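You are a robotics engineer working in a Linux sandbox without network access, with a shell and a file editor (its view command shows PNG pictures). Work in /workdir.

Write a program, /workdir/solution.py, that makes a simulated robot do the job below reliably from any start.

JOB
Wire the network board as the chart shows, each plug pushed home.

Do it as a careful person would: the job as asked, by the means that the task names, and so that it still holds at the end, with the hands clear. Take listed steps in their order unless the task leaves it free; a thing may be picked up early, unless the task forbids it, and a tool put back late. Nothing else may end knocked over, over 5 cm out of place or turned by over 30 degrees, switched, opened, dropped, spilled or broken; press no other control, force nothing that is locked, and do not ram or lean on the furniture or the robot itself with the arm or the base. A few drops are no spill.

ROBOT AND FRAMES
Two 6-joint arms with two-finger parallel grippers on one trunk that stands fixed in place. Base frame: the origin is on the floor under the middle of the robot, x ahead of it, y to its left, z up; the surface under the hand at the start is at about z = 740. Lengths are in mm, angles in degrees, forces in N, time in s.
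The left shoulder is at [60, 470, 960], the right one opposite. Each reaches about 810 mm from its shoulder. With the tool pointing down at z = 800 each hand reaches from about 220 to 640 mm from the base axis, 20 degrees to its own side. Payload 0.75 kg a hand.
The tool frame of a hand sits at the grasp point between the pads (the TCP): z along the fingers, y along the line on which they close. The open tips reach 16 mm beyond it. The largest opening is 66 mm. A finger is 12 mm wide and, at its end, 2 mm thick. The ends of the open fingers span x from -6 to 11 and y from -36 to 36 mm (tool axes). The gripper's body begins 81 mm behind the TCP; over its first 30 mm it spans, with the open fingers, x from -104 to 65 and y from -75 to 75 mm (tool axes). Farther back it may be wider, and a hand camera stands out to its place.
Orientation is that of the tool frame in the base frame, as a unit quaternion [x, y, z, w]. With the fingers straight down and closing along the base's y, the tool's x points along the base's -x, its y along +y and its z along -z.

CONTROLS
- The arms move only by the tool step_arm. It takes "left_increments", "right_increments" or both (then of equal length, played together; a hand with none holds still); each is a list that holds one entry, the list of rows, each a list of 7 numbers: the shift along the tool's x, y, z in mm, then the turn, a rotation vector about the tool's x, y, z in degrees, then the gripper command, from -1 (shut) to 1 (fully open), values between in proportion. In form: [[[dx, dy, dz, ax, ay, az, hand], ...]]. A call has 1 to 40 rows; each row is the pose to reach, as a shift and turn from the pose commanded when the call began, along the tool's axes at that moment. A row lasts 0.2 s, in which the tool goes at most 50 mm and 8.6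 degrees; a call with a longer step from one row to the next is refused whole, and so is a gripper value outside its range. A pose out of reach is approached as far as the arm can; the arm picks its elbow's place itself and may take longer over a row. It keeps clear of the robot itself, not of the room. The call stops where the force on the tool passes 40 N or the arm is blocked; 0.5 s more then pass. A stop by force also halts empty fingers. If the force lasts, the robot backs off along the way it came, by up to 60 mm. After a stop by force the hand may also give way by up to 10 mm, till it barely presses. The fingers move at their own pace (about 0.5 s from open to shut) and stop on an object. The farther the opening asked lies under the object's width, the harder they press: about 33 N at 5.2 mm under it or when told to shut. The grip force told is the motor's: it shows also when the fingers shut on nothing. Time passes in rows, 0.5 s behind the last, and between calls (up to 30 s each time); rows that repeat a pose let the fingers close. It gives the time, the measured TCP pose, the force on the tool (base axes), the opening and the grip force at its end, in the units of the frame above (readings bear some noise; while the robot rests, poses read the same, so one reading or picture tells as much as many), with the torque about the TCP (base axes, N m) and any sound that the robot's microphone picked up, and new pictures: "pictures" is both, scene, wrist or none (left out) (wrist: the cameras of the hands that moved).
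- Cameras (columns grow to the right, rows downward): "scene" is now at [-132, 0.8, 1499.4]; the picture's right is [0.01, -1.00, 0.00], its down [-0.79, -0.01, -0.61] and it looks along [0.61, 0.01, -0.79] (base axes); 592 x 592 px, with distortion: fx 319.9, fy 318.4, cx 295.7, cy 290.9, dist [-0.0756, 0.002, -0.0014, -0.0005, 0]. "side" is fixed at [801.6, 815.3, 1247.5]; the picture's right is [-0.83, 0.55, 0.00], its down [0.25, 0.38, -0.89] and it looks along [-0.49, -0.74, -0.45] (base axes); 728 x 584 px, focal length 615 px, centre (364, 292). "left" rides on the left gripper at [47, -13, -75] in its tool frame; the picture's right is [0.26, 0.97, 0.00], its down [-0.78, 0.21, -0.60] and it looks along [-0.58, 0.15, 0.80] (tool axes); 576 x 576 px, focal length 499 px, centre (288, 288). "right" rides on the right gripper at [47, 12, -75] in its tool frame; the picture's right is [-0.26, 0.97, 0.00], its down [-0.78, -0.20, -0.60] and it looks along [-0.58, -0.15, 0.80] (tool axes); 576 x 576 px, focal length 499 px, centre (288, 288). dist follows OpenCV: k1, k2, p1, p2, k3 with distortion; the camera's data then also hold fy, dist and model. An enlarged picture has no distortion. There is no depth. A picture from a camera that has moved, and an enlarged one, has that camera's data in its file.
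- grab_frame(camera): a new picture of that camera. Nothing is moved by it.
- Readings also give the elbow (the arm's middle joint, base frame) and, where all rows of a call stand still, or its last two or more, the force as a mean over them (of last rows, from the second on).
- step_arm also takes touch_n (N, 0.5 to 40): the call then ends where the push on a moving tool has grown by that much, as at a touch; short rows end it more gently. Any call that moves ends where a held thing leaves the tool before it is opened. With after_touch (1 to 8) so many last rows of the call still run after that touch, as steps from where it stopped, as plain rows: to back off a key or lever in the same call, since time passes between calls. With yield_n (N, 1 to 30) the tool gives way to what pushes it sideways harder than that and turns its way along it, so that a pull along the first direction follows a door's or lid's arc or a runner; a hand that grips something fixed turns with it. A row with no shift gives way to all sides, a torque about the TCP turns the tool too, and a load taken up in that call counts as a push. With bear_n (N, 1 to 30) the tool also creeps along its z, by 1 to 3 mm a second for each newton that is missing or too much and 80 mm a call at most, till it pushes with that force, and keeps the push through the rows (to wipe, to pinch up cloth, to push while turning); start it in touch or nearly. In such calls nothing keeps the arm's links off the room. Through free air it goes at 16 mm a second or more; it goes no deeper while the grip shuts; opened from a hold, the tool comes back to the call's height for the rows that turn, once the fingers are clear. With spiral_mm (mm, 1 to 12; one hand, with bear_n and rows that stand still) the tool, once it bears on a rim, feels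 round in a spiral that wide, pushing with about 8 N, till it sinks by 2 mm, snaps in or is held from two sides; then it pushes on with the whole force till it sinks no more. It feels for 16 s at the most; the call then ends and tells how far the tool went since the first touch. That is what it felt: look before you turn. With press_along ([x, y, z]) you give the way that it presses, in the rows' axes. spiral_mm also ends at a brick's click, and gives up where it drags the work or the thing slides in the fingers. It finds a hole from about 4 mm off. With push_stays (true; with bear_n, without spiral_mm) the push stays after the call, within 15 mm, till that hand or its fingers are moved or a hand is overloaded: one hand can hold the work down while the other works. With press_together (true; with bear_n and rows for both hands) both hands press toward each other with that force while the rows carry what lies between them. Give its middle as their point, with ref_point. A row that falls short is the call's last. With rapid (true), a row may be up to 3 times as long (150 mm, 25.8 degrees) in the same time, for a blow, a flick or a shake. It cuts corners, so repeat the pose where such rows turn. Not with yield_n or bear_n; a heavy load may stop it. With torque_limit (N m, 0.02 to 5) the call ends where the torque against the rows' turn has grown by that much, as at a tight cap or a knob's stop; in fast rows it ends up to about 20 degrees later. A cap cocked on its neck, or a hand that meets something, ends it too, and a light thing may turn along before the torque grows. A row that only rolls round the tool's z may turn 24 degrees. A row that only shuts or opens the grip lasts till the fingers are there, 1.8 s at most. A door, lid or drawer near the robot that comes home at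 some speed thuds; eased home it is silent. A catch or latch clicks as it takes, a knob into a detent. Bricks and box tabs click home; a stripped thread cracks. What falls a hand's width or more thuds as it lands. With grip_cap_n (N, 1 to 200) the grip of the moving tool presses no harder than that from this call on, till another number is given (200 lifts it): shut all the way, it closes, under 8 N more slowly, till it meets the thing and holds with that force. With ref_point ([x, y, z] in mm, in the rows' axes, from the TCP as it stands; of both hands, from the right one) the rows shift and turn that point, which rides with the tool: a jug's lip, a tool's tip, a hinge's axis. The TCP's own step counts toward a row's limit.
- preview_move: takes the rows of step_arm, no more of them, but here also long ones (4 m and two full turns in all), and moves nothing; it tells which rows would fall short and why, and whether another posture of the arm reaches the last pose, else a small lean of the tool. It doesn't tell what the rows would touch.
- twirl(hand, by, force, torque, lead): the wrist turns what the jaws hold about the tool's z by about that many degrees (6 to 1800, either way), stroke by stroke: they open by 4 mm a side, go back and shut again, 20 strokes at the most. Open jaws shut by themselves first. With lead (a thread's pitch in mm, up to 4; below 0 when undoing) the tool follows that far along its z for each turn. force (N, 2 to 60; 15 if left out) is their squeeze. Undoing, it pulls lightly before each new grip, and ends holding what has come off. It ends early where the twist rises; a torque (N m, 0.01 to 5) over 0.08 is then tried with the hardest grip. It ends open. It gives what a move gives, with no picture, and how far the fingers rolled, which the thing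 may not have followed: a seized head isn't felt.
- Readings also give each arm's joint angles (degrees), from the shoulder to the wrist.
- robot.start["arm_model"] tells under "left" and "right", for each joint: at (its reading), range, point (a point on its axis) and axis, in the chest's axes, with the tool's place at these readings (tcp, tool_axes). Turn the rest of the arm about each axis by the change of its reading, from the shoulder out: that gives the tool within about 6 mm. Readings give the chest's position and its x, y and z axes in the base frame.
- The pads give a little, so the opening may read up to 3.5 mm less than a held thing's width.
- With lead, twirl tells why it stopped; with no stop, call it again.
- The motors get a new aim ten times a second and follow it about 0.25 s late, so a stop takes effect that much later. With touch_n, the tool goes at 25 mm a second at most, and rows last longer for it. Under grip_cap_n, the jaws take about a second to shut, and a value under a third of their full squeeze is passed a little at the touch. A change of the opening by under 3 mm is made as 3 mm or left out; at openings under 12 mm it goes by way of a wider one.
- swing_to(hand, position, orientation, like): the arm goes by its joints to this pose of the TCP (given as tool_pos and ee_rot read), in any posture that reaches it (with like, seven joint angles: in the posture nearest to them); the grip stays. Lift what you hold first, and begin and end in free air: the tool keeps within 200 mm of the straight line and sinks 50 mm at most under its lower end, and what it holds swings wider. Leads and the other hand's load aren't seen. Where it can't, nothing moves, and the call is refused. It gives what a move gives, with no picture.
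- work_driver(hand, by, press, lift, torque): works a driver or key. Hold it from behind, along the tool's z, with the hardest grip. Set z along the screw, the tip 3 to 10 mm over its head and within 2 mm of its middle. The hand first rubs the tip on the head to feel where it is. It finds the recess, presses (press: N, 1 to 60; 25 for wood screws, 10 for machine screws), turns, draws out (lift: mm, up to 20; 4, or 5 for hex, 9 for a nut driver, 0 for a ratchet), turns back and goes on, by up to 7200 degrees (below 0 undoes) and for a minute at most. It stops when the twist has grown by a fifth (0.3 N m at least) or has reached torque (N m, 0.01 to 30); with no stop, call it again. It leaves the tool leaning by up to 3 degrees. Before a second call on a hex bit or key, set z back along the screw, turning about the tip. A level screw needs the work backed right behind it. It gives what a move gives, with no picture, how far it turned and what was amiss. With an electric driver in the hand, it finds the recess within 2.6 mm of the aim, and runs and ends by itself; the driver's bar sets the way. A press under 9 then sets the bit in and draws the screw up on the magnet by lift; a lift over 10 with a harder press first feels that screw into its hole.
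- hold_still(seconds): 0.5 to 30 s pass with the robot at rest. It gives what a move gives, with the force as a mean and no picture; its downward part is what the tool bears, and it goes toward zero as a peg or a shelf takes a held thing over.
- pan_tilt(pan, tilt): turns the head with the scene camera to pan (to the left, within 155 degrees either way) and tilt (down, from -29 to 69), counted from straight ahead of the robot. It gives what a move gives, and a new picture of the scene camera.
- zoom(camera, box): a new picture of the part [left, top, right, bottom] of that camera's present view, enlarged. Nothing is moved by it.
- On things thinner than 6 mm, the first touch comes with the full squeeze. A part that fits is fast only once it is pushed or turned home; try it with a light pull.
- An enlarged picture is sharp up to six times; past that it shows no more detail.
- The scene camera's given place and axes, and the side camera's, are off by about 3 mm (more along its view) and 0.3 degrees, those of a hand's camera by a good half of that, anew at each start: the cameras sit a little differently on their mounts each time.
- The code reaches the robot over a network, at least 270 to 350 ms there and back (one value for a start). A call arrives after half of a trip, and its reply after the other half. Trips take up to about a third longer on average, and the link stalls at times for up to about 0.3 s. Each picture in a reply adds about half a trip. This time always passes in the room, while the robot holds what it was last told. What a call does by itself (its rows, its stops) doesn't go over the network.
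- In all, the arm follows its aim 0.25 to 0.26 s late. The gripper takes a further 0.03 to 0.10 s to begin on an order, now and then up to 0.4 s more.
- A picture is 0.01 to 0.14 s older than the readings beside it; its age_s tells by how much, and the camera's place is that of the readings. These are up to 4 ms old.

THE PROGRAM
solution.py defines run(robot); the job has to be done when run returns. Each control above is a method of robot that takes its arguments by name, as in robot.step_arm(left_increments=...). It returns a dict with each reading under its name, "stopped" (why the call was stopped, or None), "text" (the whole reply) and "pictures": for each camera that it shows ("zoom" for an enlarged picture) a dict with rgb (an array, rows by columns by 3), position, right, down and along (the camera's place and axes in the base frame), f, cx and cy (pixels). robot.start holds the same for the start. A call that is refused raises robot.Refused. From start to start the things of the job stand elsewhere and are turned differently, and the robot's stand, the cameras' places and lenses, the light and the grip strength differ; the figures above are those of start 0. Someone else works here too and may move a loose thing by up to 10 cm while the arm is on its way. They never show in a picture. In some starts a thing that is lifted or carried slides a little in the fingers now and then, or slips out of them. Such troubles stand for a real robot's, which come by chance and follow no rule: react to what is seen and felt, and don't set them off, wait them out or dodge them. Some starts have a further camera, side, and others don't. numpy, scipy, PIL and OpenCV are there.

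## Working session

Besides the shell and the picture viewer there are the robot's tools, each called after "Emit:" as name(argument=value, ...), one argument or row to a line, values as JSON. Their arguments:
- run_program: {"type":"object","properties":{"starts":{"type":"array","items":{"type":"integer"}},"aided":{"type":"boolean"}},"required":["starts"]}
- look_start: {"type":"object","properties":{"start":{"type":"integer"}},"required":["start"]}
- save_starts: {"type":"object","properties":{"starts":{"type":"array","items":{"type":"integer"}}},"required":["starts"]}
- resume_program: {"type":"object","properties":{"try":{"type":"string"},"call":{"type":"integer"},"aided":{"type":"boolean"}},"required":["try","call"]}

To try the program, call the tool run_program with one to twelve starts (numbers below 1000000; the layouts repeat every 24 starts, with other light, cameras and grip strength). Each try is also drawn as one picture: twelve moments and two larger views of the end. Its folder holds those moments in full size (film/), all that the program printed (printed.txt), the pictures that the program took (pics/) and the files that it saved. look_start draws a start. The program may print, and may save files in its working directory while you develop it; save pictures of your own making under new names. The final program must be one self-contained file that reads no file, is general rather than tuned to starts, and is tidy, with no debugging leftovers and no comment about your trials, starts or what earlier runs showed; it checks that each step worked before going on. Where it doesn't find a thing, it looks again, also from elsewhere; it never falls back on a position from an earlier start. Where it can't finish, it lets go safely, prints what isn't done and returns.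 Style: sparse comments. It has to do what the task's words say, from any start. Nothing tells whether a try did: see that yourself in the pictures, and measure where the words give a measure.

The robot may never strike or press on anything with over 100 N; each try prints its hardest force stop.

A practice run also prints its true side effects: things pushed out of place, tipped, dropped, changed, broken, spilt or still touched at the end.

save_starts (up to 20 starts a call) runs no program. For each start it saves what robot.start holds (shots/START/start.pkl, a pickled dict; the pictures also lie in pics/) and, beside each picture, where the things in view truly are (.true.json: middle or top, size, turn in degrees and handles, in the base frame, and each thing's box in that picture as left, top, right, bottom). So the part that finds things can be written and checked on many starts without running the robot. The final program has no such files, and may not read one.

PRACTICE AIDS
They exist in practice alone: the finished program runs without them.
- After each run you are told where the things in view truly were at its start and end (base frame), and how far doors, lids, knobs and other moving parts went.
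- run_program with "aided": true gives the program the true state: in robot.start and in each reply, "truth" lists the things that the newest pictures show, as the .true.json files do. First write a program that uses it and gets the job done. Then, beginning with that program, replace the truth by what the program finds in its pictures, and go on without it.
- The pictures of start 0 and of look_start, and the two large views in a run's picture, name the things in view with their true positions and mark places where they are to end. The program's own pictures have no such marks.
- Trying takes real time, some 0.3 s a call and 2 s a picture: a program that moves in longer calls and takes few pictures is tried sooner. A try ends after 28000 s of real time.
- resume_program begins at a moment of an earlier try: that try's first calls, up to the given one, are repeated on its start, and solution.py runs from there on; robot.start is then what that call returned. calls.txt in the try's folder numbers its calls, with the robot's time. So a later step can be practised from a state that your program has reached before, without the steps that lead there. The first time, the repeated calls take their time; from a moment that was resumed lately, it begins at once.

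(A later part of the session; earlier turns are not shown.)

```bash
cd /workdir; cat src/f_survey.py
```

```text
# ---------------------------------------------------------------- looking over the table

CABLE_LENGTH = 440
MAP_CORNER, MAP_SIZE = np.array([100, -650]), (620, 1300)  # the top view has one pixel to the millimetre
MAP_POINTS = np.dstack([np.indices(MAP_SIZE).transpose(1, 2, 0) + MAP_CORNER, np.full(MAP_SIZE, TABLE_Z + 6)])


def mirrored(side):
    return np.float32(side + [(x, -y) for x, y in side[::-1]])


# How the plugs look in the top view, round the middle of the body.
POWER_OUTLINE = mirrored([(20, 2.5), (13, 3), (12, 7), (-12, 7), (-13, 5.5), (-25, 3.2), (-70, 2.8)])
NETWORK_OUTLINE = mirrored([(15, 5), (12, 9.5), (-12, 9.5), (-15, 5.2), (-25, 3.5), (-70, 3.2)])


def scene_views(rig, pan, tilt):
    """Enlarged pictures of the head's camera that together show the table before the robot."""
    scene = View(rig.call("pan_tilt", pan=pan, tilt=tilt)["pictures"]["scene"])
    corners = [(x, y, z) for x, z in ((205, TABLE_Z), (670, TABLE_Z + 40)) for y in (-590, 590)]
    pixels = scene.project(corners)
    (left, top), (right, bottom) = np.clip([pixels.min(0), pixels.max(0)], 0, len(scene.rgb) - 1).astype(int).tolist()
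    side = bottom - top
    lefts = np.linspace(left, right - side, int(np.ceil((right - left) / (side - 12)))).astype(int).tolist()
    return [View(rig.call("zoom", camera="scene", box=[x, top, x + side, bottom])["pictures"]["zoom"]) for x in lefts]


def fit_board(views, place):
    fit = Fit(views, lambda *_: BOARD, lambda x: board_pose(place + x), [30, 30, 10], None, (12, 8, 6, 4, 3, 3))
    return place + fit.x, fit.support()


def find_board(views, *guesses):
    """Tries the board's edges at every place and heading; gives the best (x, y, heading) and its support."""
    edges = BOARD.only(slice(None, None, 3))
    spots = np.array([(x, y, 0) for x in range(360, 680, 7) for y in range(-200, 201, 7)])
    scores = {yaw: np.zeros(len(spots)) for yaw in range(-18, 19, 2)}
    for view in views:
        field = np.ascontiguousarray(gradients(view, 4).transpose(1, 2, 0))
        for yaw, score in scores.items():
            _, normal = edges.seen(view, inverse(view.pose) @ board_pose((510, 0, yaw)))
            (a, b), either = normal.T, edges.sign == 0
            weights = np.stack([edges.sign * a, edges.sign * b, either * (a * a - b * b), either * 2 * a * b], 1)
            for point, weight in zip(carry(board_pose((0, 0, yaw)), edges.points), weights):
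                score += sample(field, view.project(spots + point)) @ weight
    best = sorted(scores, key=lambda yaw: -scores[yaw].max())[:3]
    places = [*guesses, *(np.r_[spots[scores[yaw].argmax(), :2], yaw] for yaw in best)]
    return max((fit_board(views, place) for place in places), key=lambda fit: fit[1])


def top_view(views):
    """The table's colours, each from the view that has the spot nearest its middle, and whether any view shows it."""
    colours, best = np.ones(MAP_POINTS.shape, np.float32), np.zeros(MAP_SIZE, np.float32)
    for view in views:
        pixels = view.project(MAP_POINTS)
        inside = sample(cv2.distanceTransform(np.uint8(view.free), cv2.DIST_L1, 3), pixels)
        if inside.any():
            rgb = sample(view.rgb, pixels)
            colours[inside > best] = rgb[inside > best] / np.percentile(rgb[inside > 0], 65, axis=0)
            best = np.maximum(best, inside)
    return colours, best > 0


def ramp(values, low, high):
    return np.clip((values - low) / (high - low), 0, 1)


def patch(xs, ys):
    return np.array([(x, y, 0) for x in xs for y in ys], float)


def on_map(layer, points):
    return sample(layer, (np.asarray(points)[..., :2] - MAP_CORNER)[..., ::-1])


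def hide_blocks(view, pose, blocks):
    for block in blocks:
        corners = carry(pose, [(x, y, z) for x in block[:, 0] for y in block[:, 1] for z in block[:, 2]])
        outline = cv2.convexHull(np.float32(view.project(np.maximum(corners, (100, -900, TABLE_Z)))))
        view.hide(outline[:, 0])


class Chart:
    """A top view of the table: how much each spot looks like a lead of each colour, and which spots are seen."""

    def __init__(self, head_views, hand_views=()):
        self.eye = head_views[0].pose[:3, 3]
        (colours, shown), (close, shown_close) = top_view(head_views), top_view(hand_views)
        taken = shown_close & (cv2.erode(np.uint8(shown), np.ones((81, 1))) == 0) & (MAP_POINTS[..., 0] < 300)
        colours[taken], shown = close[taken], shown | taken
        self.colours = colours  #D
        table = cv2.resize(cv2.medianBlur(np.uint8(np.minimum(160 * colours[::4, ::4], 255)), 25), MAP_SIZE[::-1])
        dim = np.uint8(~shown | (colours.max(2) < 0.42))
        self.seen = np.float32(shown & (cv2.dilate(cv2.erode(dim, np.ones((25, 25))), np.ones((29, 29))) == 0))
        red, green, blue = ratio = ((160 * colours + 4) / (np.float32(table) + 4)).transpose(2, 0, 1)
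        scale = ratio.max(0) + 0.15
        self.layers = {"blue": ramp(np.minimum(blue - red, 2 * (blue - green)) / scale, 0.2, 0.4),
                       "yellow": ramp((np.minimum(red, green) - blue) / scale, 0.25, 0.45),
                       "green": ramp((green - np.maximum(red, blue)) / scale, 0.08, 0.18)}
        coloured = cv2.dilate(np.max(list(self.layers.values()), 0), np.ones((3, 3)))
        self.layers["black"] = ramp(ratio.max(0), 0.65, 0.42) * ramp((red - blue) / scale, 0.25, 0.1) * (1 - coloured)
        for layer in self.layers.values():
            layer *= self.seen
        self.clutter = np.maximum(coloured, self.layers["black"] * (1 - cv2.dilate(coloured, np.ones((15, 15)))))

    def covered(self, colour):
        """Where a lead of this colour could lie without showing."""
        others = [layer for name, layer in self.layers.items() if name not in (colour, "black")]
        return cv2.dilate(np.max(others + [1 - self.seen], 0), np.ones((3, 3)))

    def apparent(self, point):
        """Where a point above the table shows in the top view."""
        return (self.eye + (point - self.eye) * (MAP_POINTS[0, 0, 2] - self.eye[2]) / (point[2] - self.eye[2]))[:2]

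    def shows_cable(self, plug):
        """Whether the cable behind this plug shows, as far as it is not covered."""
        layer = cv2.dilate(np.maximum(self.layers[plug.colour], self.covered(plug.colour)), np.ones((11, 11)))
        return np.mean([on_map(layer, self.apparent(carry(plug.pose, (-back, 0, -2)))) for back in range(32, 52, 3)]) > 0.5

    def crowding(self, pose, inner):
        """How much lies where fingers would come down, on both sides of a thing that reaches out to inner."""
        sides = np.outer((1, -1), np.arange(inner, inner + 9, 2)).ravel()
        return on_map(self.clutter, carry(pose, patch(range(-9, 10, 3), sides))).mean()


class Plug:
    """One end of a lead: loose on the table, or seated in a socket. `cable` is its cable's course in the top view."""

    def __init__(self, colour, pose, likeness=1.0, socket=None):
        self.colour, self.pose, self.likeness, self.socket = colour, pose, likeness, socket
        self.shape = POWER if colour == "black" else NETWORK
        self.cable = np.zeros((0, 2))

    @property
    def middle(self):
        return carry(self.pose, (-self.shape.body / 2, 0, 0))

    @property
    def yaw(self):
        return heading(self.pose[:3, 0])

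    def matches(self, other):
        return norm(self.middle - other.middle) < 10 and abs(wrap(self.yaw - other.yaw)) < 25


def find_plugs(chart, colour):
    """What looks like a loose plug of this colour, likeliest first."""
    shape, outline = (POWER, POWER_OUTLINE) if colour == "black" else (NETWORK, NETWORK_OUTLINE)
    filled = cv2.morphologyEx(chart.layers[colour], cv2.MORPH_CLOSE, np.ones((3, 3)))
    spots = np.argwhere(cv2.blur(filled, (11, 11)) > 0.68) + MAP_CORNER
    maybe = np.maximum(filled, 0.4 * chart.covered(colour))
    points = patch(range(-46, 33, 2), range(-16, 17, 2))
    depth = np.array([cv2.pointPolygonTest(outline, point[:2].tolist(), True) for point in points])
    points, depth = points[depth > -8], depth[depth > -8]
    weights = np.clip(depth / 2, -0.6, 1) / np.clip(depth / 2, 0, 1).sum()
    yaws = np.arange(0, 360, 5)
    scores = np.array([on_map(maybe, spots[:, None] + carry(turn(z=yaw), points)[:, :2]) @ weights for yaw in yaws])
    plugs = []
    while scores.size and scores.max() > 0.42:
        way, spot = np.unravel_index(scores.argmax(), scores.shape)
        pose = shift(*spots[spot], TABLE_Z + shape.height / 2) @ turn(z=yaws[way]) @ shift(shape.body / 2)
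        runs_on = max(on_map(filled, carry(pose @ turn(z=yaw), patch(range(12, 40, 2), [side]))).mean()
                      for yaw in range(-30, 31, 6) for side in (-3, 0, 3))
        plugs.append(Plug(colour, pose, scores.max() - 0.25 * runs_on ** 2))
        scores[:, cKDTree(carry(pose, patch(range(-36, -3, 4), [0]))[:, :2]).query(spots)[0] < 9] = 0
    return sorted(plugs, key=lambda plug: -plug.likeness)


class Trace:
    """A beam search along everything that may be the cable behind a plug, favouring smooth courses."""
    STEP = 8

    def __init__(self, chart, plug, ridge):
        self.start, self.yaw = chart.apparent(carry(plug.pose, (-plug.shape.tail, 0, 0))), plug.yaw
        states = np.array([[*self.start, plug.yaw + 180, 0, 0, 0]])  # x, y, heading, bend, cost, parent
        self.steps = [states]
        for _ in range(int(1.2 * CABLE_LENGTH / self.STEP)):
            parent = np.arange(len(states)).repeat(9)
            x, y, yaw, bent, cost, _ = states[parent].T
            bend = 0.7 * bent + np.tile([-26, -15, -8, -3, 0, 3, 8, 15, 26], len(states))
            step = self.STEP * np.stack([np.cos(np.radians(yaw + bend)), np.sin(np.radians(yaw + bend))], 1)
            at = np.stack([x, y], 1) + step
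            cost += 1.5 * (2 - on_map(ridge, at) - on_map(ridge, at - step / 2)) + (bend / 45) ** 2 + ((bend - bent) / 20) ** 2
            states = np.c_[at, yaw + bend, bend, cost, parent][np.argsort(cost)]
            hidden = on_map(chart.seen, states) < 0.5
            states = np.r_[self.thin(states[~hidden], (2.5, 2.5, 8))[:400], self.thin(states[hidden], (9, 9, 25))[:700]]
            self.steps.append(states)

    @staticmethod
    def thin(states, cell):
        return states[np.sort(np.unique(np.rint(states[:, :3] / cell) @ (1e6, 1e3, 1), return_index=True)[1])]

    def best(self, ending):
        """The cost and course of the best cable of about the right length; ending(states) rates where it ends."""
        costs = [states[:, 4] + ending(states) + ((count * self.STEP - CABLE_LENGTH) / 18) ** 2
                 for count, states in enumerate(self.steps)]
        last = int(np.argmin([cost.min() for cost in costs]))
        index, course = costs[last].argmin(), []
        for states in self.steps[last::-1]:
            course.append(states[index, :2])
            index = int(states[index, 5])
        return costs[last].min(), np.array(course[::-1])

    def arrival(self, states):
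        return (norm(states[:, :2] - self.start) / 6) ** 2 + (wrap(states[:, 2] - self.yaw) / 25) ** 2


def best_choice(options, count, needed):
    """The cheapest set of at most count options (cost, plugs, course) that share no plug and hold the needed ones."""
    best = 1e3 * len(needed), []
    for index, option in enumerate(options if count else []):
        cost, plugs, _ = option
        rest = [other for other in options[index + 1:] if not set(other[1]) & set(plugs)]
        more, chosen = best_choice(rest, count - 1, needed - set(plugs))
        if cost + more < best[0]:
            best = cost + more, [option] + chosen
    return best


def find_leads(chart, colour, count, seated, earlier):
    """Up to count unfinished leads of a colour, each as its one or two known plugs, a seated one first."""
    plugs = seated + [plug for plug in find_plugs(chart, colour)[:2 * count + 2] if plug.likeness > 0.35]
    unseen = 0.88 * chart.covered(colour) * ramp(ndimage.distance_transform_edt(1 - chart.seen), 200, 30)
    ridge = np.maximum(ramp(cv2.GaussianBlur(chart.layers[colour], (0, 0), 1.5), 0, 0.85), unseen)
    untraced = 66 if colour == "black" else 45
    traces = {plug: Trace(chart, plug, ridge) for plug in plugs}
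    options = []
    for index, plug in enumerate(plugs):
        cost, plug.cable = traces[plug].best(lambda states: 0)
        options.append((np.clip(cost, 12, 30) - 60 * plug.likeness, [plug], None))
        for other in plugs[max(index + 1, len(seated)):]:
            cost, course = traces[plug].best(traces[other].arrival)
            along, beside, _ = carry(inverse(plug.pose), other.pose[:3, 3])
            twins = abs(along) < 10 and abs(beside) < 52 and abs(wrap(plug.yaw - other.yaw)) < 18
            known = any(all(any(end.matches(old) for old in lead) for end in (plug, other)) for lead in earlier)
            options.append((min(cost, untraced) - 60 * (plug.likeness + other.likeness) - 6 * twins - 8 * known,
                            [plug, other], course if cost < untraced else None))
    chosen = best_choice(options, count, set(seated))[1]
    for _, lead, course in chosen:
        if course is not None:
            lead[0].cable, lead[1].cable = course, course[::-1]
        lead[0].cost = _ + 60 * sum(p.likeness for p in lead)  #D
    return [lead for _, lead, _ in chosen]
```

```bash
cd /workdir; cat src/g_job.py dev/rec.py; cat tmp/lg tmp/svs.py tmp/ed.py; cat dev/lib.py dev/sv.py
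```

```text
# ---------------------------------------------------------------- the job

SOCKET_NAMES = ("modem 9 V", "modem LAN", "router WAN", "router 12 V", "router LAN 1", "router LAN 2",
                "battery 9 V", "battery 12 V", "battery 5 V", "drive LAN", "drive 5 V", "hub LAN")
# The wiring chart: each lead's colour with its left and right socket, in an order that keeps loose plugs uncovered.
WIRES = (("black", 3, 7), ("black", 0, 6), ("black", 8, 10), ("green", 5, 11), ("yellow", 4, 9), ("blue", 1, 2))
HEAD_ANGLES = ((0, 52), (0, 52), (5, 56), (-5, 47))


def share_out(lead, left, right):
    """Which plug goes to which socket, so that the lead does not cross itself."""
    if lead[0].socket is not None:
        return dict(zip((lead[0].socket, left + right - lead[0].socket), lead))
    apart = lead[-1].middle - lead[0].middle
    ahead = lead[0].pose[:3, 0] + lead[-1].pose[:3, 0] if abs(apart[1]) < 150 else (1, 0, 0)
    return dict(zip((left, right) if np.cross(ahead, apart)[2] < 0 else (right, left), lead))


def resting_place(chart, arm, grip, taker, yaw, tether):
    """The tool's pose for laying a plug down clear of the leads, heading about yaw, well within the taker's reach."""
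    board = arm.rig.board
    poses = np.array([shift(x, y, TABLE_Z + 7) @ turn(z=yaw + more)
                      for x in range(260, 480, 12) for y in range(-330, 331, 15) for more in (-40, -20, 0, 20, 40)])
    at, ahead = poses[:, :3, 3], poses[:, :3, 0]
    room = ndimage.distance_transform_edt((chart.clutter < 0.5) & (chart.seen > 0.5)).astype(np.float32)
    room = np.min([on_map(room, at - back * ahead) for back in (-5, 12, 30)], 0)
    cost = (6 * ramp(room, 35, 5) + 8 * ramp(taker.spare(poses @ hold(POWER, 30)), 120, -120) + ramp(at[:, 0], 310, 260)
            + np.abs(wrap(heading(ahead.T) - yaw)) / 30 + 2 * ramp(carry(inverse(board), at)[:, 0], -130, -70))
    if tether is not None:
        cost += 30 * ramp(norm(at - tether.middle), CABLE_LENGTH - 90, CABLE_LENGTH + 60)
    tools = (poses @ grip)[np.argsort(cost)]
    for tool in tools[arm.spare(tools) > 15][:300]:
        if clearance(tool, PICK_OPENING, board) > 8 and can_reach(arm, tool, shift(z=75) @ tool):
            log('rest at', ypr(tool @ inverse(grip)))  #D
            return tool
    raise Setback("there is no place to lay the plug down")


class Job:
    def __init__(self, robot):
        self.rig = Rig(robot)
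        self.place, self.chart, self.leads, self.wire = None, None, [], None
        self.snapped, self.seated, self.ready = set(), set(), set()
        self.tries = Counter()

    def calibrate(self, arm):
        """Learns the camera's mount and the joints' offsets from three looks at the board."""
        rig, sound = self.rig, []
        arm.set_grip(66)
        for x, y, z, yaw, pitch in ((-100, 200, 110, 0, 25), (-100, 270, 110, -30, 25), (-70, 130, 80, 5, 35)):
            tool = rig.board @ shift(x, y * arm.outward, z) @ aim(yaw * arm.outward, pitch)
            if can_reach(arm, tool):
                arm.travel(tool, look=True, rest=1)
                if sound or arm.find_mount():
                    sound.append(rig.sight_board(arm, arm.view(rig.now["pictures"][arm.side]), wide=True).support() > 0.45)
        log('calibrate', arm.side, sound, arm.offsets, rig.state[12:])  #D
        park(arm)
        if sum(sound) < 2:
            raise Setback(f"the {arm.side} hand's camera does not see the board")
        self.ready.add(arm)

    def track_board(self, views):
        place, support = find_board(views, *([] if self.place is None else [self.place]))
        log('board seen', place, support, self.rig.state[12:])  #D
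        if support < 0.4:
            raise Setback("the board is not seen")
        if self.place is None:
            self.rig.state[12:] = self.place = place
        elif (np.abs(place - self.place) > (3, 3, 0.5)).any():
            self.rig.state[12:] += place - self.place
            self.rig.cover[12:, 12:] += np.diag([9, 9, 0.3])
            self.place = place

    def hand_views(self):
        """Looks with the hands' cameras at the strip of table that the robot hides from its head."""
        views = []
        for arm in self.rig.arms:
            arm.set_grip(66)
            for y in (480, 310, 140):
                tool = shift(290, y * arm.outward, 920) @ aim(-105 * arm.outward, -10)
                if can_reach(arm, tool):
                    views.append(arm.travel(tool, look=True, rest=1))
            park(arm)
        return views

    def survey(self, attempt=0):
        """Finds the board, checks the seated plugs and pairs up the loose ones; later attempts look from elsewhere."""
        rig = self.rig
        views = scene_views(rig, *HEAD_ANGLES[attempt % len(HEAD_ANGLES)])
        self.track_board(views)
        for arm in rig.arms:
            if arm not in self.ready:
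                self.calibrate(arm)
        for view in views:
            view.pose = shift(*rig.state[12:14] - self.place[:2]) @ view.pose
        close = self.hand_views() if attempt else []
        for view in views + close:
            for pose, blocks in ((shift(5), PLATE), (rig.board, BOARD_BLOCKS), (rig.board @ shift(25), BASKET)):
                hide_blocks(view, pose, blocks)
        self.chart = chart = Chart(views, close)
        ends = {socket: Plug(colour, socket_pose(rig.board, socket), socket=socket)
                for colour, *sockets in WIRES for socket in sockets if socket in self.snapped}
        self.seated = {socket for socket, plug in ends.items() if chart.shows_cable(plug)}
        leads = []
        for colour in chart.layers:
            wires = [wire[1:] for wire in self.open_wires() if wire[0] == colour]
            begun = [ends[socket] for wire in wires for socket in wire if socket in self.seated]
            leads += find_leads(chart, colour, len(wires), begun, self.leads) if wires else []
        self.leads = leads
        debug_survey(self)  #D

    def open_wires(self):
        return [wire for wire in WIRES if not set(wire[1:]) <= self.seated]

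    def plug_in(self, plug, socket, arm, pitches, pitch, lean, way):
        load, snaps = pick(arm, plug.shape, plug.pose, pitch, lean), self.rig.snaps
        for _ in range(2):
            if plug.shape is NETWORK and not (load.upright and min(pitches) - 4 < load.pitch < max(pitches) + 4):
                load = regrip(load, arm.other, pitches[0], way)
        if not load.upright:
            raise Setback("the plug could not be turned upright")
        try:
            insert(load, socket)
        finally:
            if self.rig.snaps > snaps:
                self.snapped.add(socket)
                plug.pose = socket_pose(self.rig.board, socket)

    def tow(self, plug, arm, pitch, lean, taker, tether):
        """Moves a plug to where the arm that is to push it in can take it."""
        yaw = np.clip(plug.yaw, -70, 70) if taker is arm else 75 * taker.outward
        grip = hold(plug.shape, pitch)
        tool = resting_place(self.chart, arm, shift(z=plug.shape.height / 2 - 7) @ grip, taker, yaw, tether)
        pick(arm, plug.shape, plug.pose, pitch, lean)
        put_down(arm, tool)

    def drag(self, course, taker, tether):
        """Draws a plug that cannot be gripped into the open by its cable; the course begins at that plug."""
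        for index in range(2, len(course) - 15):
            yaw = heading(course[index - 1] - course[index + 1])
            pose = shift(*course[index], TABLE_Z + 7) @ turn(z=yaw)
            if on_map(self.chart.clutter * self.chart.seen, course[index]) < 0.5 or self.chart.crowding(pose, 9) > 0.05:
                continue
            for arm, flip, pitch in product((taker, taker.other), (0, 180), (10, 30)):
                grip = aim(flip, pitch) @ inverse(FINGERTIP)
                tool = pose @ shift(z=-7) @ grip
                if clearance(tool, PICK_OPENING, self.rig.board) > 8 and can_reach(arm, tool, shift(z=100) @ tool):
                    ahead = min(25 + index * Trace.STEP, 90)
                    goal = resting_place(self.chart, arm, shift(-ahead, 0, -4) @ grip, taker,
                                         yaw - np.clip(yaw - np.clip(yaw, -70, 70), -90, 90), tether)
                    take_cable(arm, tool)
                    return put_down(arm, goal)
        raise Setback("the cable offers no free place to grip")

    def steps_for(self, plug, socket, mate, tether):
        """The ways (cost, kind, action) to bring this plug nearer to its socket."""
        pushers, steps = find_pushers(self.rig, socket), []
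        if not pushers:
            return []
        taker = next(iter(pushers))
        crowd = 20 * self.chart.crowding(plug.pose @ shift(-13), plug.shape.height / 2 + 6)
        for arm, pitches in pushers.items():
            for cost, *grip in grips(arm, plug.shape, plug.pose, pitches if plug.shape is POWER else REGRIP_PITCHES)[:1]:
                steps.append((crowd + cost / 4 + (arm is not taker), "plug in",
                              partial(self.plug_in, plug, socket, arm, pitches, *grip, 1 if socket > mate else -1)))
        detour = 6 if steps else 0
        if plug.shape is NETWORK and tether is None and abs(SOCKET_Y[socket]) > abs(SOCKET_Y[mate]) and steps:
            return []  # the inner end goes first, or the cable would not reach to where the hands meet
        for arm in self.rig.arms:
            for cost, *grip in grips(arm, plug.shape, plug.pose, TOW_PITCHES)[:1]:
                steps.append((detour + crowd + cost / 4, "tow", partial(self.tow, plug, arm, *grip, taker, tether)))
        return steps + [(9, "drag", partial(self.drag, plug.cable, taker, tether))]

    def steps(self):
        """All that could be done next, as (cost, wire, socket, kind, action)."""
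        for wire in self.open_wires():
            colour, left, right = wire
            begun = next((socket for socket in (left, right) if socket in self.seated), None)
            order = -4 if begun is not None or wire == self.wire else 1.5 * WIRES.index(wire)
            leads = [lead for lead in self.leads if lead[0].colour == colour and lead[0].socket == begun]
            for lead in leads:
                tether = None if begun is None else lead[0]
                for socket, plug in share_out(lead, left, right).items():
                    if plug is not tether:
                        base = order + 4 * (socket == left and tether is None) + (len(lead) < 2) - plug.middle[0] / 150
                        for cost, kind, action in self.steps_for(plug, socket, left + right - socket, tether):
                            yield base + cost, wire, socket, kind, action
                if tether is not None and len(lead) == 1:
                    socket = left + right - begun
                    for taker in list(find_pushers(self.rig, socket))[:1]:
                        yield order + 4, wire, socket, "drag", partial(self.drag, tether.cable[::-1], taker, tether)
            missing = not any(plug.socket is None for lead in leads for plug in lead)
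            yield order + (1 if missing else 14), wire, left, "look", None

    def work(self):
        attempt = 0
        for _ in range(70):
            try:
                let_go(self.rig)
                self.survey(attempt)
                if not self.open_wires():
                    return
                cost, self.wire, socket, kind, action = min(self.steps(), key=lambda step: step[0] + 3.5 * self.tries[step[2:4]])
                log('=====', kind, socket, cost, self.tries[socket, kind], action and [getattr(a, 'side', None) or (ypr(a.pose) if isinstance(a, Plug) else a) for a in action.args if not isinstance(a, np.ndarray)])  #D
                self.tries[socket, kind] += 1
                attempt = 0 if action else self.tries[socket, kind]
                if action:
                    action()
            except Setback as setback:
                print(f"trying again: {setback}")
                log('SETBACK', setback)  #D
                self.tries['all'] += 1  #D
                if self.tries['all'] > 8: return  #D


def run(robot):
    job = Job(robot)
    job.work()
    try:
        let_go(job.rig)
    except Setback as setback:
        print(f"the hands could not be cleared: {setback}")
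    for colour, left, right in job.open_wires():
        print(f"not done: the {colour} lead from {SOCKET_NAMES[left]} to {SOCKET_NAMES[right]}")
    print(f"{len(job.seated)} of {len(SOCKET_NAMES)} plugs are home")


import pickle, time, traceback
np.set_printoptions(suppress=True, linewidth=200, precision=2, legacy='1.25')
class Rec:
    def __init__(s, robot):
        s.r = robot; s.log = []; s.start = robot.start; s.Refused = robot.Refused; s.n = 0; s.truth = robot.start.get('truth'); s.notes = []
        s.keep('start', {}, robot.start)
    def keep(s, name, kw, r):
        d = {k: v for k, v in r.items() if k != 'pictures'}
        d['pictures'] = {c: {k: v for k, v in p.items() if k != 'rgb'} for c, p in (r.get('pictures') or {}).items()}
        s.log.append((s.n, name, kw, d))
        if r.get('truth'): s.truth = r['truth']
        if 'time_s' in r: s.t = r['time_s']
    def __getattr__(s, name):
        f = getattr(s.r, name)
        def g(**kw):
            s.n += 1
            r = f(**kw)
            s.keep(name, kw, r)
            for l in r['text'].split('\n'):
                if 'time_s' in r and not l.startswith(('time_s', 'left_', 'right_', 'chest', 'head pan', 'left joints allow', 'right joints allow', 'stops so far')): log('  >>', l)
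            return r
        return g
def log(*a):
    print(f'[{REC.n} {REC.t:.0f}s]', *[round(float(x), 2) if isinstance(x, (float, np.floating)) else x for x in a], file=LOGF, flush=True)
def ypr(P): return np.r_[P[:3, 3], Rotation.from_matrix(P[:3, :3]).as_euler('ZYX', degrees=True)].round(1)
def note(tag, **kw):
    REC.notes.append((REC.n, tag, kw))
_main = globals().get('main') or run
def run(robot):
    global REC, LOGF
    REC = Rec(robot); LOGF = open('log.txt', 'w'); t = time.time()
    try: _main(REC)
    except Exception: log(traceback.format_exc()); print(traceback.format_exc()[-600:])
    finally:
        pickle.dump(REC.log, open('log.pkl', 'wb')); pickle.dump(REC.notes, open('notes.pkl', 'wb')); log('real', time.time() - t, 'cpu', time.process_time())
def paint(C, leads, k=.6):
    im = np.ascontiguousarray((C.colours[:, :, ::-1] * 190 * (.6 + .4 * C.seen[..., None])).clip(0, 255).astype(np.uint8)); px = lambda p: np.int32(np.rint((np.asarray(p)[..., :2] - MAP_CORNER)[..., ::-1]))
    for l, c in zip(leads[::-1], [(0, 0, 255), (255, 255, 0), (255, 0, 255)] * 2):
        for q in px(l[0].cable)[::2]: cv2.circle(im, q.tolist(), 2, c, -1)
        for p in l: cv2.arrowedLine(im, px(carry(p.pose, (10, 0, 0))).tolist(), px(carry(p.pose, (35, 0, 0))).tolist(), c, 2, tipLength=.4)
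    return cv2.resize(im[50:500, 110:1150][::-1, ::-1], None, fx=k, fy=k, interpolation=cv2.INTER_AREA)
def debug_survey(job):
    cv2.imwrite('sv%04d.jpg' % REC.n, paint(job.chart, job.leads, 1))
    log('survey', sorted(job.seated), sorted(job.snapped - job.seated), ' | '.join('%s c%.0f ' % (l[0].colour[:3], l[0].cost) + ' '.join('%d,%d,%d' % (*p.middle[:2], p.yaw) if p.socket is None else '#%d' % p.socket for p in l) for l in job.leads))
    r = job.rig; note('job', state=r.state.copy(), cover=r.cover.copy(), mounts=[a.mount for a in r.arms], cmd=[a.command for a in r.arms], grip=[a.grip for a in r.arms], snapped=set(job.snapped), place=job.place, wire=job.wire)
#!/bin/bash
# lg RUN [grep pattern]
grep -v "^ \|^$" /workdir/runs/$1/log.txt | grep -E -- "${2:-.}" | sed 's/\[ */[/g; s/\. /.0 /g; s/-0\.0/0/g; s/; the commanded pose.*//; s/(the readings.*//' | tr -s ' ' | cut -c1-${3:-190}
import sys,glob,cv2,numpy as np
fs=sorted(glob.glob('runs/%s/sv*.jpg'%sys.argv[1])); a=int(sys.argv[2]) if len(sys.argv)>2 else 0; b=int(sys.argv[3]) if len(sys.argv)>3 else 9999; k=float(sys.argv[4]) if len(sys.argv)>4 else .53
ims=[]
for f in fs:
    if a<=int(f[-8:-4])<=b:
        im=cv2.resize(cv2.imread(f)[:400],None,fx=k,fy=k,interpolation=cv2.INTER_AREA); cv2.putText(im,f[-8:-4],(4,16),0,.55,(0,0,255),2); ims.append(im)
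n=min(len(ims),int(1700/ims[0].shape[1])); ims+=[ims[0]*0]*(-len(ims)%n); cv2.imwrite('tmp/m.png',np.vstack([np.hstack(ims[i:i+n]) for i in range(0,len(ims),n)]))
import glob
def rep(a,b,files=None):
    hits=[p for p in (files or sorted(glob.glob('/workdir/src/*.py'))) if a in open(p).read()]
    assert len(hits)==1,(hits,a)
    s=open(hits[0]).read(); assert s.count(a)==1,(s.count(a),a); open(hits[0],'w').write(s.replace(a,b))
def between(a,z,b,files=None):
    """replace from the start of a up to the start of z"""
    hits=[p for p in (files or sorted(glob.glob('/workdir/src/*.py'))) if a in open(p).read()]
    assert len(hits)==1,(hits,a)
    s=open(hits[0]).read(); assert s.count(a)==1,a; i=s.index(a); j=s.index(z,i+1) if z else len(s); open(hits[0],'w').write(s[:i]+b+s[j:])
import sys,glob; sys.path[:0]=['/workdir/dev']
from u import *
for _f in sorted(glob.glob('/workdir/src/*.py')): exec(compile(open(_f).read(),_f,'exec'))
np.set_printoptions(suppress=True,linewidth=200,precision=2)
def tool(d,h): return rigid(Rot.from_quat(d[h+'_ee_rot']).as_matrix(),d[h+'_tool_pos'])
def draw(v,items,box=None,k=2,im=None):
    im=np.ascontiguousarray((v.rgb if im is None else im).clip(0,255).astype(np.uint8)[:,:,::-1]); x0,y0,x1,y1=box or (0,0,im.shape[1],im.shape[0])
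    im=cv2.warpAffine(im,np.array([[k,0,(.5-x0)*k-.5],[0,k,(.5-y0)*k-.5]]),(int((x1-x0)*k),int((y1-y0)*k)),flags=cv2.INTER_CUBIC)
    for P,c in items:
        for q in v.project(P): cv2.circle(im,tuple(np.rint(((q+.5-[x0,y0])*k-.5).clip(-1e4,1e4)).astype(int).tolist()),1 if k>=1 else 0,c,-1)
    return im
def grid(ims,n,f='tmp/m.png'):
    ims=list(ims)+[np.zeros_like(ims[0])]*(-len(ims)%n)
    cv2.imwrite(f,np.vstack([np.hstack(ims[i:i+n]) for i in range(0,len(ims),n)]))
def onplane(v,px,z):
    d=v.pose[:3,:3]@np.r_[(np.array(px,float)-v.centre)/v.focal,1]; return v.pose[:3,3]+d*(z-v.pose[2,3])/d[2]
from lib import *
import os
def sets():
    out=[]
    for d in sorted(glob.glob('runs/005_*')+glob.glob('runs/018_*'),key=lambda d:int(d.split('start')[1])%24):
        fs=sorted(glob.glob(d+'/pics/*zoom.png'))
        out.append((int(d.split('start')[1])%24,d,fs[:-1] if '005_s' in d else fs))
    return out
def get(k):
    n,d,fs=sets()[k]; V=[View(load(f)) for f in fs]; c=f'tmp/board{n}.npy'
    if not os.path.exists(c): np.save(c,find_board(V)[0])
    return V,np.load(c)
if __name__=='__main__':
    ims=[]
    for k in map(int,sys.argv[1:]):
        V,b=get(k); c,ok=colours_at(V,MAP_POINTS); ims.append(c[70:520,100:1200][::-1,::-1,::-1].clip(0,255).astype(np.uint8))
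    grid([cv2.resize(i,None,fx=.5,fy=.5,interpolation=cv2.INTER_AREA) for i in ims],3)
def chart(k):
    V,b=get(k)
    for v in V: hide_blocks(v,np.eye(4),PLATE+[[0,0,0],[3,0,0]]); hide_blocks(v,board_pose(b),BOARD_BLOCKS)
    return Chart(V),b
def paint(C,leads,k=.6):
    im=np.ascontiguousarray(colours_at(C.views,MAP_POINTS)[0][:,:,::-1].clip(0,255).astype(np.uint8)); px=lambda p:np.int32(np.rint((np.asarray(p)[...,:2]-MAP_CORNER)[...,::-1]))
    for l,c in zip(leads,[(0,0,255),(255,255,0),(255,0,255)]*2):
        if len(l[0].cable): cv2.polylines(im,[px(l[0].cable)],False,c,2)
        for p in l: cv2.arrowedLine(im,px(p.middle).tolist(),px(carry(p.pose,(25,0,0))).tolist(),c,2,tipLength=.4)
    return cv2.resize(im[70:480,110:1120][::-1,::-1],None,fx=k,fy=k,interpolation=cv2.INTER_AREA)
```

```bash
cd /workdir; python tmp/svs.py 019_start61 0 9999 .53; tmp/lg 019_start61 '=====|SETBACK|survey' 200
```

```text
[17 66s] survey [] [] blu c4 421,374,90 462,376,90 | yel c2 329,344,90 370,345,90 | gre c3 278,301,95 239,295,95 | bla c16 270,-177,90 | bla c3 320,-145,90 360,-146,90 | bla c0 388,-160,90 429,-161,90
[17 66s] ===== plug in 7 -2.4 0 [array([360.0 , -134.3, 745.4, 90.0 , 0.0 , 0.0 ]), 7, 'right', [30, 35, 40, 45, 25], 30, 0, 1]
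[60 171s] survey [7] [] blu c-4 421,375,90 462,376,90 | yel c-6 329,344,90 370,345,90 | gre c-5 279,301,95 239,296,95 | bla c7 #7 316,-139,70 | bla c15 270,-177,90 | bla c-4 388,-160,90 429,-163,90
[60 171s] ===== tow 3 -5.86 0 [array([320.0 , -128.0 , 745.4, 70.0 , 0.0 , 0.0 ]), 'right', 40, 0, 'left', array([496.6, -105.6, 774.2, -5.4, 0.0 , 0.0 ])]
[81 228s] survey [7] [] blu c-4 421,375,90 462,376,90 | yel c-6 329,344,90 370,345,90 | gre c-6 279,301,95 239,296,95 | bla c23 #7 344,71,50 | bla c16 271,-177,90 | bla c-5 388,-159,90 429,-163,90
[81 228s] ===== plug in 3 -6.29 0 [array([351.5, 80.0 , 745.4, 50.0 , 0.0 , 0.0 ]), 3, 'left', [30, 35, 40, 45, 25], 30, 0, -1]
[156 391s] survey [3, 7] [] blu c-5 421,375,90 462,376,90 | yel c-6 329,344,90 370,345,90 | gre c-5 279,301,95 239,296,95 | bla c16 271,-176,90 | bla c-6 388,-160,90 429,-161,90
[156 391s] ===== plug in 6 0.26 0 [array([429.0 , -149.3, 745.4, 90.0 , 0.0 , 0.0 ]), 6, 'right', [30, 35, 40, 45, 25], 30, -24, 1]
[197 496s] survey [3, 6, 7] [] blu c-4 421,375,90 462,376,90 | yel c-6 329,344,90 370,345,90 | gre c-6 279,301,95 239,296,95 | bla c21 #6 396,-123,5 | bla c15 271,-177,90
[197 496s] ===== tow 0 -4.62 0 [array([407.7, -122.0 , 745.4, 5.0 , 0.0 , 0.0 ]), 'right', 30, 0, 'left', array([500.7, -63.6, 774.2, -5.3, 0.0 , 0.0 ])]
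[217 552s] survey [3, 6, 7] [] blu c-4 421,375,90 462,376,90 | yel c-6 329,344,90 370,345,90 | gre c-9 272,301,100 231,295,95 | bla c33 #6 366,37,-24 | bla c14 270,-176,90
[217 552s] ===== plug in 0 -6.44 0 [array([376.6, 32.1, 745.4, -25.0 , 0.0 , 0.0 ]), 0, 'left', [30, 35, 40, 45, 25], 30, 0, -1]
[260 653s] survey [0, 3, 6, 7] [] blu c-5 462,376,90 421,375,90 | yel c-5 322,344,100 368,346,100 | gre c-9 272,302,100 232,295,95 | bla c15 270,-176,90
[260 653s] ===== plug in 10 2.2 0 [array([270.0 , -164.3, 745.4, 90.0 , 0.0 , 0.0 ]), 10, 'right', [30, 35, 40, 45, 25], 30, 0, 1]
[298 752s] survey [0, 3, 6, 7, 10] [] blu c-4 463,375,90 422,375,90 | yel c-5 323,343,100 369,345,100 | gre c-10 273,302,100 232,295,95 | bla c19 #10
[298 752s] ===== look 8 -3 0 None
[311 806s] survey [0, 3, 6, 7, 10] [] blu c-4 463,375,90 422,375,90 | yel c-5 323,344,100 369,345,100 | gre c12 273,301,100 | bla c32 #10 233,-179,90
[311 806s] ===== plug in 8 -4.05 0 [array([233.0 , -167.3, 745.4, 90.0 , 0.0 , 0.0 ]), 8, 'right', [30, 35, 40, 45, 25], 30, 24, -1]
[349 899s] survey [0, 3, 6, 7, 8, 10] [] blu c-5 463,375,90 422,374,90 | yel c-4 323,343,100 369,345,100 | gre c-1 273,301,100 233,294,95
[349 899s] ===== tow 11 2.68 0 [array([270.9, 312.8, 747.5, 100.0 , 0.0 , 0.0 ]), 'left', 30, 0, 'right', None]
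[353 924s] SETBACK the plug is not square in the fingers
[361 938s] survey [0, 3, 6, 7, 8, 10] [] blu c-5 463,375,90 422,374,90 | yel c-4 323,343,100 369,345,100 | gre c-9 272,301,100 233,294,95
[361 938s] ===== tow 11 -5.81 1 [array([269.9, 312.8, 747.5, 100.0 , 0.0 , 0.0 ]), 'left', 30, 0, 'right', None]
[367 964s] SETBACK the plug is not square in the fingers
[375 978s] survey [0, 3, 6, 7, 8, 10] [] blu c-5 463,375,90 422,374,90 | yel c-4 323,343,100 369,345,100 | gre c-10 272,301,100 233,294,95
[375 978s] ===== plug in 5 -0.3 0 [array([232.0 , 306.0 , 747.5, 95.0 , 0.0 , 0.0 ]), 5, 'left', [30, 35, 40, 45], 20, 16, -1]
[460 1187s] SETBACK stopped in row 11 (right hand): the force on the tool passed its limit at 42 N 
[465 1198s] SETBACK stopped in row 3 (left hand): the force on the tool passed its limit at 40 N 
[473 1210s] survey [0, 3, 6, 7, 8, 10] [] blu c-3 421,377,90 462,378,90 | yel c-3 322,346,100 368,348,100 | gre c12 329,181,95
[473 1210s] ===== tow 9 3.55 0 [array([365.9, 359.8, 747.5, 100.0 , 0.0 , 0.0 ]), 'left', 30, 0, 'right', None]
[492 1262s] survey [0, 3, 6, 7, 8, 10] [] blu c-3 421,377,90 462,378,90 | yel c45 298,-80,-30 324,220,95 | gre c6 320,176,95 311,177,110
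[492 1262s] ===== plug in 4 -2.15 0 [array([323.0 , 232.0 , 747.5, 95.0 , 0.0 , 0.0 ]), 4, 'left', [30, 35, 40, 45, 25], 30, 0, -1]
[531 1357s] SETBACK the board is not where it was seen
[545 1383s] survey [0, 3, 6, 7, 8, 10] [] blu c-4 421,375,90 462,376,90 | yel c19 283,-96,-14 320,44,65 | gre c19 325,171,95 467,28,0
[545 1383s] ===== plug in 2 5.17 0 [array([462.0 , 388.0 , 747.5, 90.0 , 0.0 , 0.0 ]), 2, 'left', [30, 35, 40, 45, 25], 40, 0, 1]
[614 1552s] survey [0, 2, 3, 6, 7, 8, 10] [] blu c44 #2 382,376,90 | yel c11 279,-95,-14 316,45,65 | gre c12 321,172,95 463,29,0
[614 1552s] ===== plug in 1 -6.02 0 [array([382.0 , 388.0 , 747.5, 90.0 , 0.0 , 0.0 ]), 1, 'left', [30, 35, 40, 45, 25], 30, 0, -1]
[618 1577s] SETBACK the plug is not square in the fingers
[626 1590s] survey [0, 2, 3, 6, 7, 8, 10] [] blu c3 #2 384,377,90 | yel c11 279,-95,-14 316,45,65 | gre c11 321,172,95 465,29,0
[626 1590s] ===== plug in 1 -6.55 1 [array([384.0 , 389.0 , 747.5, 90.0 , 0.0 , 0.0 ]), 1, 'left', [30, 35, 40, 45, 25], 30, 0, -1]
[631 1615s] SETBACK the plug is not square in the fingers
[639 1628s] survey [0, 2, 3, 6, 7, 8, 10] [] blu c2 #2 384,377,90 | yel c11 279,-95,-14 316,45,65 | gre c11 321,172,95 463,29,0
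[639 1628s] ===== tow 1 -0.56 0 [array([384.0 , 389.0 , 747.5, 90.0 , 0.0 , 0.0 ]), 'left', 30, 0, 'left', array([495.0 , 147.2, 774.2, -4.5, 0.0 , 0.0 ])]
[644 1653s] SETBACK the plug is not square in the fingers
[652 1666s] survey [0, 2, 3, 6, 7, 8, 10] [] blu c3 #2 385,377,90 | yel c11 279,-95,-14 316,45,65 | gre c11 321,172,95 463,29,0
[652 1666s] ===== plug in 1 -6.57 2 [array([385.0 , 389.0 , 747.5, 90.0 , 0.0 , 0.0 ]), 1, 'left', [30, 35, 40, 45, 25], 30, 0, -1]
[656 1691s] SETBACK the plug is not square in the fingers
```

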